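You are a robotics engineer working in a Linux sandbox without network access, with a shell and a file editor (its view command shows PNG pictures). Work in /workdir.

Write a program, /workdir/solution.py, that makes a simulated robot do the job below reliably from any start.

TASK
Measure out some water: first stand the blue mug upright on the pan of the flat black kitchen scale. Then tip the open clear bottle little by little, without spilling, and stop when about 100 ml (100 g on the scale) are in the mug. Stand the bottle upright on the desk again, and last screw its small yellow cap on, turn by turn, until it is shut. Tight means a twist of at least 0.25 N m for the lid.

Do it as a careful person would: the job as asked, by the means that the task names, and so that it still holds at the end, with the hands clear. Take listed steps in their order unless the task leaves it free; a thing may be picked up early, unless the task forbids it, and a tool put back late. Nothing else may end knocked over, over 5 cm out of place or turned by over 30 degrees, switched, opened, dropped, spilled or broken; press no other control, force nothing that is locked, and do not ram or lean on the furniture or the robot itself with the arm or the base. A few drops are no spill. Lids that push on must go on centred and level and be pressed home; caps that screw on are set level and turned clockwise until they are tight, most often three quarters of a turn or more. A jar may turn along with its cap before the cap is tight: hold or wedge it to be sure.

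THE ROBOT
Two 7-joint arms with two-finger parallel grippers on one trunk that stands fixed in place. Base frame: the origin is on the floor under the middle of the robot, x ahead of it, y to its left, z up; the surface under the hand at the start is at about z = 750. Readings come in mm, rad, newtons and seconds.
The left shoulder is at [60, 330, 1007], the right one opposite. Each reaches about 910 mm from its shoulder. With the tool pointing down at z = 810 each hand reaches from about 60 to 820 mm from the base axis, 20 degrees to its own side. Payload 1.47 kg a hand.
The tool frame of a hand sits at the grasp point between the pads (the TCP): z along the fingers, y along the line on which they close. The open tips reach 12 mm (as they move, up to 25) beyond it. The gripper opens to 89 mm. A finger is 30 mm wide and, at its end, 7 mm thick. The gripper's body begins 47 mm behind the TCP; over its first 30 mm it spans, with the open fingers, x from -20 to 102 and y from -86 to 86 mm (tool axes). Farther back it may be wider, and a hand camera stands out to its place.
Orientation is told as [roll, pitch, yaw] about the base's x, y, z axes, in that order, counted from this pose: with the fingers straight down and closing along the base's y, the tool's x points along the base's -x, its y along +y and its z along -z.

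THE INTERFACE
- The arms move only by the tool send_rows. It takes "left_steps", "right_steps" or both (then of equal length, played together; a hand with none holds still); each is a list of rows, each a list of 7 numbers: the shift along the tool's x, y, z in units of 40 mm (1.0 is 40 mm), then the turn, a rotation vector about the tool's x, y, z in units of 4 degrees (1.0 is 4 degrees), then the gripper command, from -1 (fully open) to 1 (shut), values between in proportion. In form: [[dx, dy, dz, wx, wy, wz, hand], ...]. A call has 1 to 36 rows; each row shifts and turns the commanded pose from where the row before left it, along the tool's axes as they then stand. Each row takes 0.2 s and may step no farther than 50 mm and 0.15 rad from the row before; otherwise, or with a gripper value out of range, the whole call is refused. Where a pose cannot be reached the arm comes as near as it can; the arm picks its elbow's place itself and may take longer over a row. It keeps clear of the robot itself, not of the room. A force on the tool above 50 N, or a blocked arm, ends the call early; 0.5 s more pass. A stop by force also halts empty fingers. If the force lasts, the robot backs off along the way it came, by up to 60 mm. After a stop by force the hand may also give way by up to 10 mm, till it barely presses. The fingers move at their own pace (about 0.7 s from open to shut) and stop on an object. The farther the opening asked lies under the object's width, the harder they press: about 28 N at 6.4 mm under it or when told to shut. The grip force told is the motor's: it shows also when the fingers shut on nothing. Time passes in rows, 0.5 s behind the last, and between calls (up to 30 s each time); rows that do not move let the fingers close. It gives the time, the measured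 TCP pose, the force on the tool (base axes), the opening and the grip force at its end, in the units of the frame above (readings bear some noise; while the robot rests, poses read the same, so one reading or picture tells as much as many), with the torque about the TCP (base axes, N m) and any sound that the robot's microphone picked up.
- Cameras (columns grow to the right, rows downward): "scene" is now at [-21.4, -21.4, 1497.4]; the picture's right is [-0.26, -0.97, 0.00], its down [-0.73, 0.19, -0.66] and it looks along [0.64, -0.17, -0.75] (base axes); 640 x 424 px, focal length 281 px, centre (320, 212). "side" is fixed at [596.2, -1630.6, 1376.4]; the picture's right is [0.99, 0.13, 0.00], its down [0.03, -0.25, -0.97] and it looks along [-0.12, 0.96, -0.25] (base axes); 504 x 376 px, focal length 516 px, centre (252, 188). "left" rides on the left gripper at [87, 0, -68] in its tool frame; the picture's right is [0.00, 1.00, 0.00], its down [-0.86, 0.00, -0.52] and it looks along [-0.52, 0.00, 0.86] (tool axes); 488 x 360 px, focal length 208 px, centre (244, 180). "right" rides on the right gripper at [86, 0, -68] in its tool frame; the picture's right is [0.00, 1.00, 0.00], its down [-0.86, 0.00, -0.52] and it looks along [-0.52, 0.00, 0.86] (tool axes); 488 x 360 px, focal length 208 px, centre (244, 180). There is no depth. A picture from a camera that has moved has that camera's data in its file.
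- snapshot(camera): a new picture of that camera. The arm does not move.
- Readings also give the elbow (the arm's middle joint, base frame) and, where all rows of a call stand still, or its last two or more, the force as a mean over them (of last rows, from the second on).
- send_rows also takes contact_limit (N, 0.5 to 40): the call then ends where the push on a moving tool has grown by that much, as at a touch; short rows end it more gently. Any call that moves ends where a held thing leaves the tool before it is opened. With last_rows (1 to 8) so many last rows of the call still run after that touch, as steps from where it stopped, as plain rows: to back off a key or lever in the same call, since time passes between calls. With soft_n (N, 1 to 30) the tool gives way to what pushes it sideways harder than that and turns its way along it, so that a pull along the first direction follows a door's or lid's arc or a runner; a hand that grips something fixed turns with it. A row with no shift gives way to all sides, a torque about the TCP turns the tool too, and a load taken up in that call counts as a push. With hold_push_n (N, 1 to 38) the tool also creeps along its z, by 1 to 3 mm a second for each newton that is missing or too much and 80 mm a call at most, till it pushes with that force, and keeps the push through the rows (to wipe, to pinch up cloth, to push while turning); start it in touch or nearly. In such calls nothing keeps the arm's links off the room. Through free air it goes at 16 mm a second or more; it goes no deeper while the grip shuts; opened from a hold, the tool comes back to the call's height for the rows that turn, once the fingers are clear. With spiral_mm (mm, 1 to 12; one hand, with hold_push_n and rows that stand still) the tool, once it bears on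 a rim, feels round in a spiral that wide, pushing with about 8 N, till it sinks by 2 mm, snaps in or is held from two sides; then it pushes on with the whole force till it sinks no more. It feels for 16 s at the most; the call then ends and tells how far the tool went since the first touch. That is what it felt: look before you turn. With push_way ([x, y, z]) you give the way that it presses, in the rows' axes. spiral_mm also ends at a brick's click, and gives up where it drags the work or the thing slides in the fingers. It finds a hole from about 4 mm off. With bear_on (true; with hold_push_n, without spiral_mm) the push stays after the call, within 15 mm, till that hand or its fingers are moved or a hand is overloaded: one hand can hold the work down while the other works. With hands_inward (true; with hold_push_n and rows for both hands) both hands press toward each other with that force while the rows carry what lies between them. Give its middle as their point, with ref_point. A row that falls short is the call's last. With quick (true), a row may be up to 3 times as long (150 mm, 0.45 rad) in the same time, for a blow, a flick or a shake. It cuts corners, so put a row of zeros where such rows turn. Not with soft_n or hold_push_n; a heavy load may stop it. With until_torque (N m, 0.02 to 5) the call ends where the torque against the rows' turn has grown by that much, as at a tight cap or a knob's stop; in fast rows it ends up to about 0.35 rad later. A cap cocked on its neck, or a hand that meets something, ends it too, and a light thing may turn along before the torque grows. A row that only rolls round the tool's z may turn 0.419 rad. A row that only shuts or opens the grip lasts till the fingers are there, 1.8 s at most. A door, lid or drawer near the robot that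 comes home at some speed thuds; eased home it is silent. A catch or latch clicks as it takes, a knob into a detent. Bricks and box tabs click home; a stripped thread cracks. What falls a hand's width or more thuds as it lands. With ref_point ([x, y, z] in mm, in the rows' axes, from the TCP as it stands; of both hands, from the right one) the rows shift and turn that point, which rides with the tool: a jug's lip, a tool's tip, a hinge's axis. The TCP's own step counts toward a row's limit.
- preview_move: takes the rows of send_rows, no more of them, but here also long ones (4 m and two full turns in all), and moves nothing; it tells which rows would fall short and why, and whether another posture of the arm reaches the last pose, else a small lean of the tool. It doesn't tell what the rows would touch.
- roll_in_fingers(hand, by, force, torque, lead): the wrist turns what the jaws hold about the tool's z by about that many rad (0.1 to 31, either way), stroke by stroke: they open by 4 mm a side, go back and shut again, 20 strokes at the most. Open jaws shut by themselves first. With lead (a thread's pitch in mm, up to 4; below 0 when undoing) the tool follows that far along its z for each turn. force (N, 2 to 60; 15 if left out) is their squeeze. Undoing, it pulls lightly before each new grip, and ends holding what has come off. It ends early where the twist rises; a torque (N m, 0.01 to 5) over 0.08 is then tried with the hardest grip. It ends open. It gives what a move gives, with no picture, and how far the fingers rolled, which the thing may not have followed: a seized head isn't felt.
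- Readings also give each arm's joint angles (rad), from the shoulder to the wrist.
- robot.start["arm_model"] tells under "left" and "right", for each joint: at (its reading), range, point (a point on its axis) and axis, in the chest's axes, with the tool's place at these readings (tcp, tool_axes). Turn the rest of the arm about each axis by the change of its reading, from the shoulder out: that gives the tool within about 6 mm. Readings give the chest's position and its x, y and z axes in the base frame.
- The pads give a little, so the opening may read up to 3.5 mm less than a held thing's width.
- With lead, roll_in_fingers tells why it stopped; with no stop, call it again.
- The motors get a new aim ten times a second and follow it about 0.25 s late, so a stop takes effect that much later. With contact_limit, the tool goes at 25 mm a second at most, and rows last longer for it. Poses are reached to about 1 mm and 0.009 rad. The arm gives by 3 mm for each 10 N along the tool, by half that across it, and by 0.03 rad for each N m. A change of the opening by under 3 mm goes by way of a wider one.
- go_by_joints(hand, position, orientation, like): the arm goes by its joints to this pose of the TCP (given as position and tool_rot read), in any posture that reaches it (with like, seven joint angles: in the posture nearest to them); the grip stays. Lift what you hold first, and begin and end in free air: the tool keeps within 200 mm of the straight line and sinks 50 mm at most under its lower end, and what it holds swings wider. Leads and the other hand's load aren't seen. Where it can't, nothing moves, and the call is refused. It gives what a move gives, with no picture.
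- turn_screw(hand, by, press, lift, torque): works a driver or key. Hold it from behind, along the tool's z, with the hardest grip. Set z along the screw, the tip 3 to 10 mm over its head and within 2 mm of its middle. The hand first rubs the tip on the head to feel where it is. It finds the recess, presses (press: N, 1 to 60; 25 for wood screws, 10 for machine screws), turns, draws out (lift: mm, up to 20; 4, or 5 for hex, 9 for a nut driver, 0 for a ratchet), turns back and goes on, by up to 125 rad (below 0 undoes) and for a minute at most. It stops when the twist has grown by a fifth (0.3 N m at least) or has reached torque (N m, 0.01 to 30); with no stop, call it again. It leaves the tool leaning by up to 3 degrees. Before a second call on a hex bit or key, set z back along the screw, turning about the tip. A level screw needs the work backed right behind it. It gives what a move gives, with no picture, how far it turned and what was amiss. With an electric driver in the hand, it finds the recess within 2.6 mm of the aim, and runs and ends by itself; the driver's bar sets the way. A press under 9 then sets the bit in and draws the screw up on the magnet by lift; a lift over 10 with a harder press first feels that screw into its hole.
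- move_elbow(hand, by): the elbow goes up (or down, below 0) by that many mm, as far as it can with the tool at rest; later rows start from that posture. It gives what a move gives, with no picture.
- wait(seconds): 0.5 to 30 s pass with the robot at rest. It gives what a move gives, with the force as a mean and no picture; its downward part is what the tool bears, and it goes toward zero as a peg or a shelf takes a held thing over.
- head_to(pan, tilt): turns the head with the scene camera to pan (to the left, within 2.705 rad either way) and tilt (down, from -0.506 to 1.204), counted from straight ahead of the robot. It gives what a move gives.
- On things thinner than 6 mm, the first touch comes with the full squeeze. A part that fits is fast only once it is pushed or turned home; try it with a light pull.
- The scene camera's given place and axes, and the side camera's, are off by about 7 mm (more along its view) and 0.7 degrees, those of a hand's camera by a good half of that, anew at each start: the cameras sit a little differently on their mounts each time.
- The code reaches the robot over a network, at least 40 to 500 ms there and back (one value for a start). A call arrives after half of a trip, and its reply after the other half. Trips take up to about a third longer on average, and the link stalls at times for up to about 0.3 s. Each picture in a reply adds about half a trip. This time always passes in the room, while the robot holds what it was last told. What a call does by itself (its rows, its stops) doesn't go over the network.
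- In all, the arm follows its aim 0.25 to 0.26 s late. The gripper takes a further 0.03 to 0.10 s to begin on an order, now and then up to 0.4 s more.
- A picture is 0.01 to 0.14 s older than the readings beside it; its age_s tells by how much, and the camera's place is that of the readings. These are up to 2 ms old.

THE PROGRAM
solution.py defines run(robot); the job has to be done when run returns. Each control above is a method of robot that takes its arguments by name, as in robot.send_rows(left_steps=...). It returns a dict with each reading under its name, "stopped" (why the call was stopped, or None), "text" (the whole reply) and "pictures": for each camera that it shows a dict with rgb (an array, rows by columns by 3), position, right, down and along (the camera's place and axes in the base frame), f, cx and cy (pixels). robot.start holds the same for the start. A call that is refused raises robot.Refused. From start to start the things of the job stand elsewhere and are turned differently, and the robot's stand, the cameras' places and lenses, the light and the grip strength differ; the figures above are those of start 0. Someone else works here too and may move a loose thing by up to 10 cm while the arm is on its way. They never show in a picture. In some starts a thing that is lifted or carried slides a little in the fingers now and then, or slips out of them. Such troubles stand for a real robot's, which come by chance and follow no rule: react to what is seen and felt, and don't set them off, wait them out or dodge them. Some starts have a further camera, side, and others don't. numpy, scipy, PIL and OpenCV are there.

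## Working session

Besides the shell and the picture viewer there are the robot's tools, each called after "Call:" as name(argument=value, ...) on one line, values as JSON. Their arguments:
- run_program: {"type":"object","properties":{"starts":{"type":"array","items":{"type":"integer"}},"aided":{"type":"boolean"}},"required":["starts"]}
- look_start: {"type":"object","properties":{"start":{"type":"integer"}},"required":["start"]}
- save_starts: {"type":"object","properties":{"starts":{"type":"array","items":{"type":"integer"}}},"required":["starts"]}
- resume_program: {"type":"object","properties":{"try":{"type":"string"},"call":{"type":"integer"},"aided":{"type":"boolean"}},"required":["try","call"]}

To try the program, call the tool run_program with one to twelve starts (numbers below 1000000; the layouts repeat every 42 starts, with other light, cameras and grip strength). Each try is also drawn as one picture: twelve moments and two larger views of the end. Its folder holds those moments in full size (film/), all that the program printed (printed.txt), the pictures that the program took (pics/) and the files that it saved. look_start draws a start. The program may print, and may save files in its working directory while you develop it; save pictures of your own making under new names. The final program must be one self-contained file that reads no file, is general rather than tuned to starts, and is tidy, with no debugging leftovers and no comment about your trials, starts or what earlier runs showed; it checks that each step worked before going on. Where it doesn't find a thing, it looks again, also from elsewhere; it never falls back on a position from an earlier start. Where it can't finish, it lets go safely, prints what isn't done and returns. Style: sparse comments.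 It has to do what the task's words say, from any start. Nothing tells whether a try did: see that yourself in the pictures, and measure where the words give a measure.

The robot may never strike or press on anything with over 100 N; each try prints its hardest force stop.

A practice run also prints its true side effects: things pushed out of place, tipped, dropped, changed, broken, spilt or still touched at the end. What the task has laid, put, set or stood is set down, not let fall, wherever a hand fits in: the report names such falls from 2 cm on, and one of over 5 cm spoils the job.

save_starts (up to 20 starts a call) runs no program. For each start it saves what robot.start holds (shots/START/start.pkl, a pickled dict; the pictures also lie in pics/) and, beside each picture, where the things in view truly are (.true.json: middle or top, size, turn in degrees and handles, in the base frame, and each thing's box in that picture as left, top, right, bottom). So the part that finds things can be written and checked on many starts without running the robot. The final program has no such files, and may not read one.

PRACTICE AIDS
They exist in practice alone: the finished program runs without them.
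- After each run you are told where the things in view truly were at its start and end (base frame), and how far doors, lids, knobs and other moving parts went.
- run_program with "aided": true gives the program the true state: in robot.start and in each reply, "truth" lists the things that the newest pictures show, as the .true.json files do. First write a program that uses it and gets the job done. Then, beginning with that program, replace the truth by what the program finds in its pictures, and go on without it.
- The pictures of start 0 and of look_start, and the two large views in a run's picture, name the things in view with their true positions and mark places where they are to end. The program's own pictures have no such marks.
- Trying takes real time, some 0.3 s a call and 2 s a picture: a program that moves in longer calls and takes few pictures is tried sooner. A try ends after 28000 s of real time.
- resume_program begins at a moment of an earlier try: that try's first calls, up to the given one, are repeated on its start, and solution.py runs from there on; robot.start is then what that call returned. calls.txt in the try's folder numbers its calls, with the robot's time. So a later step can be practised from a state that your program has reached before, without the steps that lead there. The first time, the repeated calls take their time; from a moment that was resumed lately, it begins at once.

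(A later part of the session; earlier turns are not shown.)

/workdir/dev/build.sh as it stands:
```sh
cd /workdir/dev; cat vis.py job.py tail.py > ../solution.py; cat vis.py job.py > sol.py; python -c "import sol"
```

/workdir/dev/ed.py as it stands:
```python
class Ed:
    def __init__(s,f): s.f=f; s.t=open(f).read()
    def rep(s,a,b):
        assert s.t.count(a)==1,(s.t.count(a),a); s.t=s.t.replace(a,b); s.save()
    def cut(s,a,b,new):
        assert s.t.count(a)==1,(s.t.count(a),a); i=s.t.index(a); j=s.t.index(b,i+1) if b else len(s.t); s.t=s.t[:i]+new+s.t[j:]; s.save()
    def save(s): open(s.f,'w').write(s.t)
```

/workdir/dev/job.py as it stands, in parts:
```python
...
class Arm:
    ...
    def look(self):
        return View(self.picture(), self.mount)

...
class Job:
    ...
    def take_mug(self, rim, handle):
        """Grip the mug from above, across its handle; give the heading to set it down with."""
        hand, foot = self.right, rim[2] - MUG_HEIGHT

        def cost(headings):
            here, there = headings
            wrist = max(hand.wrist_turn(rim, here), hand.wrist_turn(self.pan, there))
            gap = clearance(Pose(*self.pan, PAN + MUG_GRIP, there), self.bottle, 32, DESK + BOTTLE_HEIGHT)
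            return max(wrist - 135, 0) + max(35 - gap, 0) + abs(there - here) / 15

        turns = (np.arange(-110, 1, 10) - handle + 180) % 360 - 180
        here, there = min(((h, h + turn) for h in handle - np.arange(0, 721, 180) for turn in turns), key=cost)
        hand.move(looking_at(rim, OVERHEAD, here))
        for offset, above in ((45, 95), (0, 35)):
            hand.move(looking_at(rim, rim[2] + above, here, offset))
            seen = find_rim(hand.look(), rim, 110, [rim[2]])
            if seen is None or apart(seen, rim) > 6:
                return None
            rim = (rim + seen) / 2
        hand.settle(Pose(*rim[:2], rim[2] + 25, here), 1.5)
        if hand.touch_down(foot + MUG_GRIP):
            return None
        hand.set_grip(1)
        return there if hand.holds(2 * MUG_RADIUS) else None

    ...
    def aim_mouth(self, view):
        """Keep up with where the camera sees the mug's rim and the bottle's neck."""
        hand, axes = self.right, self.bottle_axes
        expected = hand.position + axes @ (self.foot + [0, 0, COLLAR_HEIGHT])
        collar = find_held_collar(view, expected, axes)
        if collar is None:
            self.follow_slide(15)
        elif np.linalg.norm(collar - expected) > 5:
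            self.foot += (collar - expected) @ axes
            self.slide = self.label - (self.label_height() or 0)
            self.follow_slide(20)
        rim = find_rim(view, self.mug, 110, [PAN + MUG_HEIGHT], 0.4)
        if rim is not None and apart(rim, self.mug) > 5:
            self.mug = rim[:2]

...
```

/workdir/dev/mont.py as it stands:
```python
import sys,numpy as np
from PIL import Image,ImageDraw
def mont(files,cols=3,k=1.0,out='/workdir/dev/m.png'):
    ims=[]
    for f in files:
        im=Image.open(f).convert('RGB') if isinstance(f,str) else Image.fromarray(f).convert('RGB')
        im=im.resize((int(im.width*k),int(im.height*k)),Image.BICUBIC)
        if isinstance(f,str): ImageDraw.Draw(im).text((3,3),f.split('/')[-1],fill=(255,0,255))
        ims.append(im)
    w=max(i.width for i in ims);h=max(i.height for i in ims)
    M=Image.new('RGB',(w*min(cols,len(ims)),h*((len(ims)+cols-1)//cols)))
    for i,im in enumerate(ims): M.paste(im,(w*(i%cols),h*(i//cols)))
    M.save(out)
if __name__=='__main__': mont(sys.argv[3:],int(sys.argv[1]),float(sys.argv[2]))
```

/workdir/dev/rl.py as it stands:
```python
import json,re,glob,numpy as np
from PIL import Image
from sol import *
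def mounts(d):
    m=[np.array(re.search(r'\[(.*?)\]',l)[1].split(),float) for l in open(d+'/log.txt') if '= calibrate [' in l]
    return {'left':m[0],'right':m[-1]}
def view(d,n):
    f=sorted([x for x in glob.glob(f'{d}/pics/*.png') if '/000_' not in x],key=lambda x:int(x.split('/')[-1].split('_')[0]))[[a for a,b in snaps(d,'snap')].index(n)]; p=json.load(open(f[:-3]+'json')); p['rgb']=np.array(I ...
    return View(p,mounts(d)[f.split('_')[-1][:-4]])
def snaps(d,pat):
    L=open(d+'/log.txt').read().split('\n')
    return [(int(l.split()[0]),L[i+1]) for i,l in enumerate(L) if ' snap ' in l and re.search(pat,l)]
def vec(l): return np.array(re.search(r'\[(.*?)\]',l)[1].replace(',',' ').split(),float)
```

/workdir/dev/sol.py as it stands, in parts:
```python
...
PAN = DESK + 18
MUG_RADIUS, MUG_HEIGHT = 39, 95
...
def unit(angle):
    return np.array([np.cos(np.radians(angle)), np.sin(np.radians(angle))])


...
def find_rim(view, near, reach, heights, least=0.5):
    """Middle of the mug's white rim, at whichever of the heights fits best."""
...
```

```bash
cd /workdir && python dev/dig.py '017*' | sed -E 's/^ g .*(( [0-9None]+){9})$/ g..\1/'
```

```text
== 017_start175
 g.. 392 393 392 389 390 393 395 397 398
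 rim 22 -14 22 22 22 22 22 24 22 | label 62 62 62 62 62 62 62 | min cal=207 rim=0.59 handle=0.72 display=0.96 rimH=0.38 collar=0.07 label=0.25 displayP=0.96 held_collarP=0.21 rimP=0.6 cap=0.28 capH=0.21
  50:release_mug@859.2 77:release_mug@840.9 pv 217:set_bottle_down@850.6 242:set_cap@988.3 243:set_cap@981.8 <the left tool went since the first touch: [0.4, 1.1, 0.0]> 244:roll4.538T@978.6 246:tighten@978.8
== 017_start177
 g.. 389 393 394 395 396 397 398 401 404
 rim 20 22 22 22 22 22 22 | label 65 66 65 61 66 65 66 | min cal=192 rim=0.78 handle=0.91 display=0.97 rimH=0.4 collar=0.07 label=0.25 displayP=0.96 held_collarP=0.23 rimP=0.66 cap=0.28 capH=0.23
  50:release_mug@842.8 181:set_bottle_down@851.8 206:set_cap@988.5 207:set_cap@982.1 <the left tool went since the first touch: [-4.0, 0.9, -6.3] stopped in row 3 (left hand): it sank an> 208:roll4.276T@978.7 210:tighten@978.8
== 017_start187
 g.. 380 383 385 386 383 386 391 395 397
 rim 24 22 22 24 24 24 | label 64 64 64 63 63 62 63 | min cal=231 rim=0.8 handle=0.87 display=0.96 rimH=0.51 collar=0.07 label=0.16 displayP=0.96 held_collarP=0.24 rimP=0.65 cap=0.28 capH=0.22
  47:release_mug@839.4 pv 169:set_bottle_down@850.8 194:set_cap@981.3 195:roll4.276T@978.1 197:tighten@978.2
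== 017_start188
 g.. 385 387 388 385 387 391 395 399 401
 rim 22 22 22 22 22 22 | label 62 63 62 63 63 62 64 | min cal=334 rim=0.72 handle=0.9 display=0.97 rimH=0.71 collar=0.09 label=0.26 displayP=0.96 held_collarP=0.26 rimP=0.62 cap=0.29 capH=0.25
  47:release_mug@840.8 164:stand_bottle@1109.6 <left hand out of reach, approached as far as the arm can: row 4 (row 4: the arm is stretched; short > 170:set_bottle_down@851.2 195:set_cap@983.5 196:roll4.433T@980.9 198:tighten@980.9
== 017_start189
 g.. 386 389 392 395 396 397 398 399 400
 rim 22 22 22 22 22 18 16 | label 69 69 69 68 68 68 68 | min cal=290 rim=0.62 handle=0.92 display=0.97 rimH=0.51 collar=0.08 label=0.26 displayP=0.96 held_collarP=0.22 rimP=0.51 cap=0.28 capH=0.23
  49:release_mug@846.4 174:set_bottle_down@849.9 199:set_cap@988.2 200:set_cap@981.8 <the left tool went since the first touch: [-3.6, -0.8, -6.4] stopped in row 3 (left hand): it sank a> 201:roll4.259T@978.5 203:tighten@978.6
== 017_start190
 g.. 388 390 391 392 393 395 397 399 397
 rim 22 22 22 22 22 22 22 | label 64 64 64 64 63 60 64 | min cal=275 rim=0.77 handle=0.88 display=0.96 rimH=0.77 collar=0.09 label=0.25 displayP=0.95 held_collarP=0.28 rimP=0.66 cap=0.29 capH=0.24
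  49:release_mug@842.1 174:set_bottle_down@854.1 199:set_cap@989.2 200:set_cap@983.0 <the left tool went since the first touch: [-1.7, 0.0, -6.2] stopped in row 3 (left hand): it sank an> 201:roll4.259T@980.8 203:tighten@981.0
== 017_start191
 g
 rim | label | min cal=196 rim=0.74 handle=0.85 display=47.63
  32:rim=None(0.38) 41:rim=None(0.45) 50:rim=None(0.44) 59:rim=None(0.40) 68:rim=None(0.46) 77:rim=None(0.42) 86:rim=None(0.41) 95:rim=None(0.46)
== 017_start192
 g.. 390 391 392 394 398 396 398 400 401
 rim 22 22 22 22 22 24 22 | label 63 63 61 61 61 61 62 | min cal=149 rim=0.59 handle=0.92 display=0.97 rimH=0.61 collar=0.09 label=0.26 displayP=0.96 held_collarP=0.24 rimP=0.65 cap=0.29 capH=0.25
  35:rim=None(0.46) 37:handle=None(0.00) 62:release_mug@840.7 257:set_bottle_down@852.2 282:set_cap@980.8 283:roll4.276T@977.8 285:tighten@977.9
== 017_start193
 g.. 385 386 387 390 391 393 396 399 397
 rim 20 20 20 20 20 20 | label 64 65 64 64 64 64 64 | min cal=338 rim=0.68 handle=0.93 rimH=0.6 collar=0.08 label=0.25 display=0.97 displayP=0.96 held_collarP=0.23 rimP=0.57 cap=0.28 capH=0.23
  47:release_mug@842.5 pv 173:set_bottle_down@849.7 199:set_cap@988.4 200:set_cap@982.1 <the left tool went since the first touch: [-1.7, 1.8, -6.3] stopped in row 3 (left hand): it sank an> 201:roll4.259T@978.9 203:tighten@978.9
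== 017_start194
 g.. 392 393 394 395 396 397 398 399 397
 rim 22 22 22 22 22 22 | label 65 65 65 65 65 58 63 | min cal=254 rim=0.77 handle=0.9 display=0.96 rimH=0.74 collar=0.07 label=0.25 displayP=0.96 held_collarP=0.29 rimP=0.64 cap=0.29 capH=0.23
  50:release_mug@842.0 62 go_by_joints REFUSED it found no way there; nothing moved pv pv 186:set_bottle_down@856.9 212:set_cap@987.8 213:set_cap@981.4 <the left tool went since the first touch: [-0.8, 1.1, -6.4] stopped in row 3 (left hand): it sank an> 214:roll4.259T@978.7 216:tighten@979.3
== 017_start195
 g.. 392 393 394 395 396 397 398 400 397
 rim 24 20 20 20 22 20 16 6 6 | label 62 62 62 62 62 61 64 | min cal=192 rim=0.69 handle=0.93 display=0.97 rimH=0.49 collar=0.07 label=0.25 displayP=0.96 held_collarP=0.25 rimP=0.65 cap=0.28 capH=0.22
  53:release_mug@859.6 170:stand_bottle@1108.5 <left hand out of reach, approached as far as the arm can: row 4 (row 4: the arm is stretched; short > 176:set_bottle_down@852.7 204:set_cap@983.5 205:roll4.433T@980.9 207:tighten@981.0
== 017_start196
 g.. 379 383 388 392 395 396 397 398 399
 rim 24 24 24 24 24 24 24 | label 63 63 63 63 63 63 64 | min cal=301 rim=0.7 handle=0.87 display=0.97 rimH=0.71 collar=0.09 label=0.23 displayP=0.96 held_collarP=0.25 rimP=0.65 cap=0.29 capH=0.24
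  49:release_mug@840.0 61 go_by_joints REFUSED it found no way there; nothing moved 177:set_bottle_down@850.4 202:set_cap@982.3 203:roll4.433T@979.4 205:tighten@979.5
```

```bash
cd /workdir/dev && grep -A16 '^26 ' ../runs/017_start191/log.txt | cut -c1-170; grep -A26 '^29 ' ../runs/017_start192/log.txt | cut -c1-170;  python - <<'EOF'
from rl import *
from mont import mont
ims=[]
for s,n in ((191,30),(191,32),(191,41),(192,35),(192,37),(192,39)):
    try: ims.append(np.uint8(view(f'/workdir/runs/017_start{s}',n).rgb))
    except Exception as e: print(s,n,e)
mont(ims,3,1)
EOF
```

```text
26 snap right search<locate_mug
     = find_rim [ 537.4 -351.9  845. ] 0.83
     = find_handle 202.00 0.88
27 snap left check_scale<place_mug
     = find_display ([612.8  -1.1],0) 49.01
     = read_display None 0.06
28 take_mug<place_mug  r 52.8 [484.6, -370.5, 1028.1] [   0.4    0.1 -158.3] F [0.1, 0.4, -0.1] o 88.6 q [ 0.6 -0.2 -0.7  2.1 -0.2  1.3 -0.3]
29 take_mug<place_mug  r 53.9 [495.2, -366.9, 938.7] [  -0.1   -0.4 -157.7] F [-0.3, 0.8, 0.4] o 88.6 q [ 0.6 -0.1 -0.7  2.2 -0.1  1.  -0.4]
30 snap right take_mug<place_mug
     = find_rim [ 536.5 -352.5  845. ] 0.74
31 take_mug<place_mug  r 55.2 [538.1, -353.6, 880.5] [   0.     0.  -158.2] F [0.9, 1.0, -0.3] o 88.6 q [ 0.6  0.2 -0.7  2.1  0.1  0.9 -0.5]
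32 snap right take_mug<place_mug
     = find_rim None 0.38
33 release_mug<place_mug  r 56.9 [536.1, -355.2, 1024.3] [   0.     0.1 -158.1] F [0.3, 0.3, 0.5] o 88.6 q [ 0.6 -0.  -0.7  1.9 -0.   1.3 -0.4]
34 search<locate_mug  r 57.8 [486.4, -371.6, 1025.5] [   0.     0.1 -157.6] F [-0.1, 0.8, 0.1] o 88.6 q [ 0.6 -0.2 -0.7  2.1 -0.1  1.3 -0.4]
35 snap right search<locate_mug
     = find_rim [ 534.9 -352.7  845. ] 0.81
29 take_mug<place_mug  r 53.2 [422.9, -241.4, 939.6] [   0.    -0.3 -150.1] F [1.2, 0.4, -1.0] o 88.9 q [ 0.5 -0.3 -0.3  2.4 -0.1  1.  -0.2]
30 snap right take_mug<place_mug
     = find_rim [ 462.5 -216.5  845. ] 0.80
31 take_mug<place_mug  r 54.5 [463.2, -216.1, 880.9] [   0.     0.  -150.1] F [-1.0, 0.0, 0.0] o 88.9 q [ 0.5 -0.  -0.3  2.4 -0.   0.8 -0.2]
32 snap right take_mug<place_mug
     = find_rim [ 545.2 -238.6  845. ] 0.74
33 release_mug<place_mug  r 56.3 [464.0, -216.2, 1023.9] [   0.1    0.2 -150.1] F [-0.2, -1.0, 0.2] o 88.9 q [ 0.5 -0.2 -0.2  2.1 -0.1  1.2 -0.2]
34 search<locate_mug  r 57.3 [414.1, -244.6, 1025.6] [   0.     0.1 -149.8] F [-0.3, 0.5, -0.3] o 88.9 q [ 0.6 -0.4 -0.3  2.3 -0.1  1.3 -0.2]
35 snap right search<locate_mug
     = find_rim None 0.46
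36 search<locate_mug  r 58.7 [415.4, -244.8, 1114.7] [   0.    -0.1 -150.1] F [0.4, 0.2, 0.6] o 88.9 q [ 0.5 -0.4 -0.2  2.  -0.1  1.5 -0.2]
37 snap right search<locate_mug
     = find_rim [ 539.9 -234.9  863. ] 0.59
     = find_handle None 0.00
38 search<locate_mug  r 60.3 [491.7, -263.9, 1025.2] [  -0.1    0.  -150.1] F [-0.5, 1.0, 0.8] o 88.9 q [ 0.5 -0.1 -0.3  2.  -0.   1.3 -0.3]
39 snap right search<locate_mug
     = find_rim [ 544. -238.  845.] 0.82
     = find_handle 28.00 0.92
40 snap left check_scale<place_mug
     = find_display ([560.2 -11.3],0) 60.51
     = read_display None 0
41 take_mug<place_mug  r 61.5 [495.8, -263.0, 1025.2] [  -0.1    0.1 -151.6] F [-0.6, 0.4, -0.3] o 88.9 q [ 0.5 -0.1 -0.3  2.  -0.   1.3 -0.3]
42 take_mug<place_mug  r 62.8 [503.1, -260.2, 940.8] [  -0.1    0.1 -152.1] F [0.1, -0.1, -0.3] o 88.9 q [ 0.5 -0.  -0.3  2.2 -0.   1.  -0.3]
43 snap right take_mug<place_mug
     = find_rim [ 544.3 -237.9  845. ] 0.80
44 take_mug<place_mug  r 64.1 [545.6, -236.6, 879.8] [   0.4   -0.2 -152.1] F [0.5, 0.1, 0.3] o 88.9 q [ 0.5  0.2 -0.3  2.1  0.1  0.9 -0.3]
45 snap right take_mug<place_mug
```

View /workdir/dev/m.png

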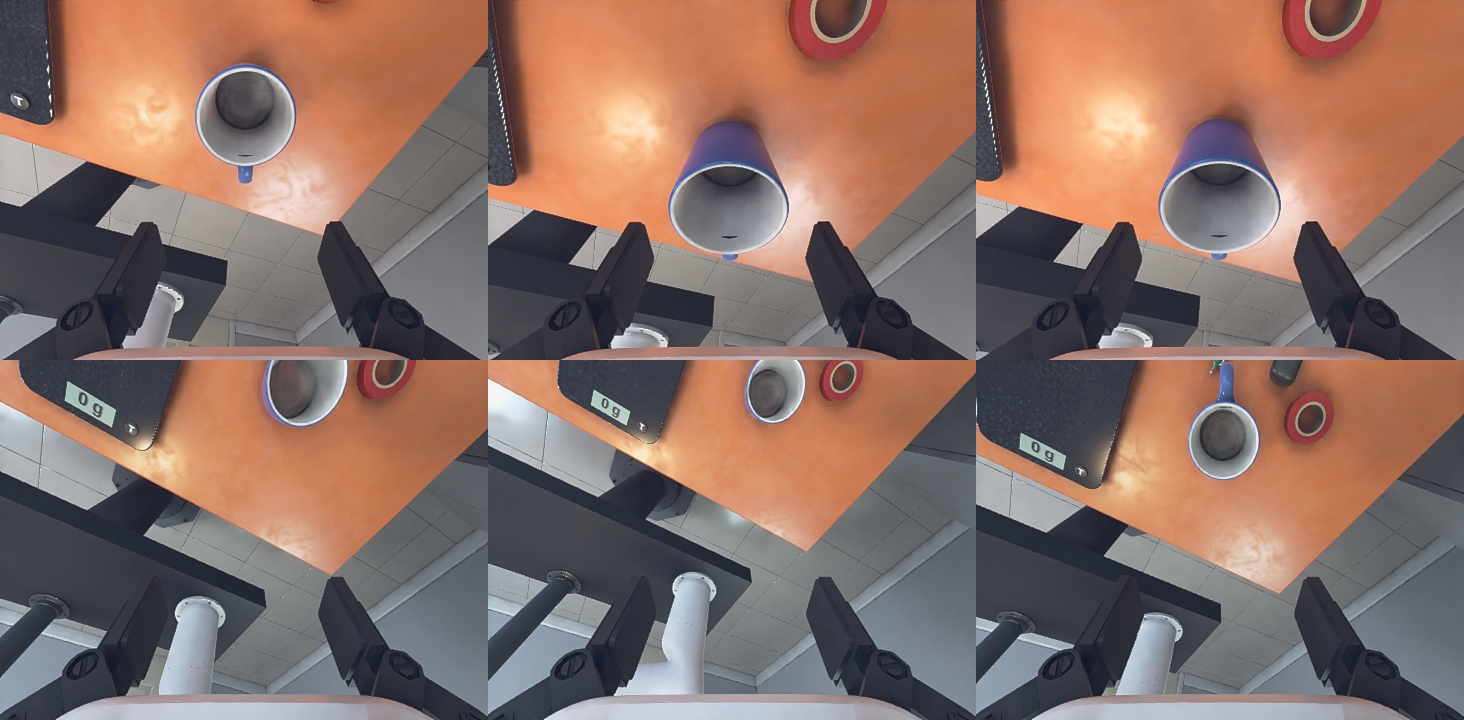

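```bash
cd /workdir/dev && grep calibrate ../runs/017_start191/log.txt; python - <<'EOF'
from rl import *
import sol,glob
np.set_printoptions(precision=2,suppress=True,linewidth=200)
for d in sorted(glob.glob('/workdir/runs/01[67]*')):
    S=snaps(d,'right take_mug')
    n,l=S[1]; rim=vec(S[0][1]); v=view(d,n); o=[];P=[]
    for dz in range(-8,9,2):
        P.append(find_rim(v,rim,110,[rim[2]+dz],0)); o.append(find_rim.s)
    # false peaks: away from the true one
    t=P[int(np.argmax(o))]; F=[]
    for a in range(0,360,45):
        find_rim(v,t[:2]+75*unit(a)/max(abs(unit(a))),60,rim[2]+np.array([-4,0,4]),0); F.append(find_rim.s)
    print(d[-3:],np.array(o),(t-rim).round(1),'false %.2f'%max(F))
EOF
```

```text
     = calibrate [-1.8  0.3 -5.5 -0.  -0.2 -0.4] (316,552)
     = calibrate [ 1.5 -2.3 -0.  -0.1  0.3 -0.2] (196,433)
132 [0.21 0.2  0.51 0.75 0.75 0.65 0.49 0.49 0.5 ] [ 1.2 69.  -2. ] false 0.24
133 [0.26 0.27 0.32 0.61 0.76 0.71 0.56 0.37 0.39] [ 0.1 -1.   0. ] false 0.29
135 [0.27 0.26 0.62 0.73 0.7  0.52 0.35 0.32 0.29] [ 0.3 -1.3 -2. ] false 0.30
136 [0.26 0.25 0.47 0.67 0.61 0.44 0.39 0.35 0.31] [-1.9 -1.5 -2. ] false 0.27
137 [0.26 0.3  0.66 0.77 0.74 0.65 0.49 0.41 0.37] [ 0.2 -1.7 -2. ] false 0.27
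138 [0.28 0.29 0.28 0.46 0.7  0.7  0.59 0.47 0.4 ] [ 0.5 -0.2  2. ] false 0.32
139 [0.25 0.24 0.34 0.61 0.64 0.59 0.47 0.4  0.36] [ 0.6 -0.4  0. ] false 0.23
140 [0.3  0.29 0.41 0.72 0.74 0.64 0.48 0.32 0.32] [ 0.4 -0.8  0. ] false 0.27
141 [0.36 0.34 0.33 0.55 0.54 0.47 0.36 0.33 0.33] [ 0.8  0.9 -2. ] false 0.33
142 [0.3  0.33 0.34 0.6  0.78 0.76 0.68 0.52 0.39] [-0.1 -0.7 -0. ] false 0.34
143 [0.26 0.26 0.29 0.63 0.74 0.68 0.59 0.47 0.35] [-0.8  0.1  0. ] false 0.26
144 [0.32 0.31 0.39 0.59 0.6  0.52 0.46 0.41 0.38] [ 0.4 -0.2 -0. ] false 0.30
175 [0.28 0.27 0.44 0.58 0.6  0.51 0.39 0.36 0.35] [59.4 14.8  0. ] false 0.30
177 [0.3  0.3  0.31 0.67 0.78 0.7  0.52 0.36 0.32] [-0.1  0.1  0. ] false 0.30
187 [0.25 0.26 0.51 0.76 0.81 0.76 0.65 0.54 0.47] [ 0.  -0.6  0. ] false 0.22
188 [0.28 0.27 0.37 0.67 0.72 0.64 0.5  0.33 0.29] [ 0.7 -0.7 -0. ] false 0.28
189 [0.32 0.33 0.35 0.58 0.64 0.5  0.41 0.33 0.29] [-0.2  0.4  0. ] false 0.35
190 [0.31 0.3  0.3  0.58 0.78 0.7  0.58 0.44 0.35] [-0.1  0.1  0. ] false 0.31
191 [0.3  0.62 0.65 0.56 0.38 0.28 0.27 0.29 0.3 ] [-1.7 -1.1 -4. ] false 0.29
192 [0.34 0.33 0.61 0.75 0.75 0.62 0.42 0.36 0.36] [ 82.7 -22.8  -2. ] false 0.34
193 [0.27 0.27 0.36 0.64 0.68 0.55 0.43 0.32 0.33] [-0.2 -0.2  0. ] false 0.27
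194 [0.25 0.24 0.39 0.67 0.77 0.72 0.59 0.43 0.37] [ 0.4 -0.5 -0. ] false 0.29
195 [0.27 0.27 0.27 0.52 0.71 0.58 0.49 0.42 0.36] [-1.  -0.7  0. ] false 0.27
196 [0.3  0.3  0.3  0.53 0.72 0.66 0.54 0.49 0.44] [-0.2  0.3  0. ] false 0.31
```

```bash
cd /workdir/dev && cat > e.py <<'EOF'
from ed import Ed
j=Ed('job.py')
j.rep("""            seen = find_rim(hand.look(), rim, 110, [rim[2]])
""","""            seen = find_rim(hand.look(), rim, 110, rim[2] + np.arange(-7, 6, 3), 0.42)
""")
j.rep("""            rim = (rim + seen) / 2
""","""            rim[:2] = (rim + seen)[:2] / 2
""")
j.rep("""        rim = find_rim(view, self.mug, 110, [PAN + MUG_HEIGHT], 0.4)
""","""        rim = find_rim(view, self.mug, 110, [PAN + MUG_HEIGHT], 0.42)
""")
EOF
python e.py && sh build.sh;  grep -E 'tip_to|read_display' ../runs/017_start192/log.txt | sed -E 's/.* r ([0-9.]+) \[.*\] \[ *([-0-9.]+).* F .*/\2/; s/.*read_display ([0-9None]+).*/g\1/' | tr '\n' ' '; grep -B3 -A2 REFUSED ../runs/017_start194/log.txt | cut -c1-200;  grep -B1 -A4 '^24[23] ' ../runs/017_start175/log.txt | cut -c1-300
```

```text
g0 gNone gNone gNone gNone 61.5 82.3 g300 g300 g300 83.1 g300 83.9 g300 84.6 g300 85.3 g300 86.2 g300 87.1 g300 87. g300 87.4 g300 87.9 g300 87.8 g300 88.2 g300 88.6 g305 88.5 g314 88.5 g320 88.5 g325 89. g329 89. g335 89. g340 88.9 g345 88.9 g350 89.4 g353 89.4 g359 89.3 g363 89.3 g368 89.3 g372 89.3 g375 89.3 g380 89.3 g383 89.3 g386 89.3 g388 89.3 g390 89.3 g390 89.3 g391 89.3 g392 89.8 g392 89.8 g394 89.8 g398 86. g396 g396 g396 86.8 g396 87.6 g396 87.6 g396 87.5 g396 87.5 g396 88. g396 88. g396 87.9 g396 87.9 g396 88.4 g396 88.4 g396 88.4 g396 88.3 g396 88.3 g396 88.8 g396 88.8 g396 88.7 g396 88.7 g396 88.7 g396 89.2 g396 89.2 g396 89.1 g396 89.1 g396 89.1 g396 89.1 g396 89.6 g396 89.6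 g396 89.6 g396 89.5 g396 89.5 g396 90. g396 90. g398 90. g400 86.1 g401 g401 82.1 0.2      = find_collar [570.3  44.1] 0.11
     = find_collar [570.4  43.9] 0.11
61 take_bottle<measure_water  l 98.6 [591.6, 174.9, 1086.9] [  0.1 -10.3 -90.4] F [-0.1, -0.4, 0.1] o 88.9 q [0.  0.2 0.2 1.4 0.1 1.4 1.8]
62 go_by_joints REFUSED it found no way there; nothing moved
63 take_bottle<measure_water  r 102.2 [469.4, -70.1, 1130.0] [ -0.2 -68.    0. ] F [-1.1, 0.5, -0.4] o 89.1 q [ 0.5 -0.5  0.2  2.4 -1.4  0.6 -1.4]
64 preview every row is in reach
241 set_cap<cap_bottle  l 261.8 [440.0, 67.7, 993.4] [  -0.2    0.1 -179.8] F [-0.5, 0.0, 0.4] o 31.2 q [ 0.4 -0.   0.2  2.   0.   1.2  0.6]
242 set_cap<cap_bottle  l 263.2 [440.3, 67.7, 988.3] [  -0.2    0.1 -179.8] F [0.8, -0.2, 1.1] o 31.2 q [ 0.4 -0.   0.2  2.   0.   1.2  0.6] stopped in row 4 (left hand): the force on the tool changed by as much as was asked; the commanded pose now lies on the row's line
243 set_cap<cap_bottle  l 280.8 [441.1, 68.4, 981.8] [  0.3   0.2 179. ] F [-0.14, 0.41, 5.74] o 31.2 q [ 0.4 -0.   0.2  2.   0.   1.1  0.6] the left tool went since the first touch: [0.4, 1.1, 0.0]
244 roll<tighten roll_in_fingers l 306.7 [442.4, 67.9, 978.6] [  0.    0.4 147.9] F [0.04, -0.28, 0.05] o 47.8 q [ 0.4 -0.   0.2  2.   0.   1.1  0. ] fingers rolled: 4.538 strokes: 4 stopped: the twist at the wrist rose to the torque asked for
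245 tighten<cap_bottle  l 308.4 [442.3, 67.8, 978.7] [  0.    0.4 147.9] F [-0.19, -0.01, 0.2] o 31.5 q [ 0.4 -0.   0.2  2.   0.   1.1  0. ]
246 tighten<cap_bottle  l 309.6 [442.2, 67.9, 978.8] [  0.    0.4 147.9] F [0.7, 0.5, 0.4] o 31.5 q [ 0.4 -0.   0.2  2.   0.   1.1  0. ] stopped in row 3 (left hand): the force on the tool changed by as much as was asked; the commanded pose now lies on the row's line
247 tighten<cap_bottle  l 310.4 [443.2, 67.6, 978.6] [  0.1   0.3 147.9] F [-1.5, -0.7, -0.1] o 31.5 q [ 0.4 -0.   0.2  2.   0.   1.1  0. ]
```

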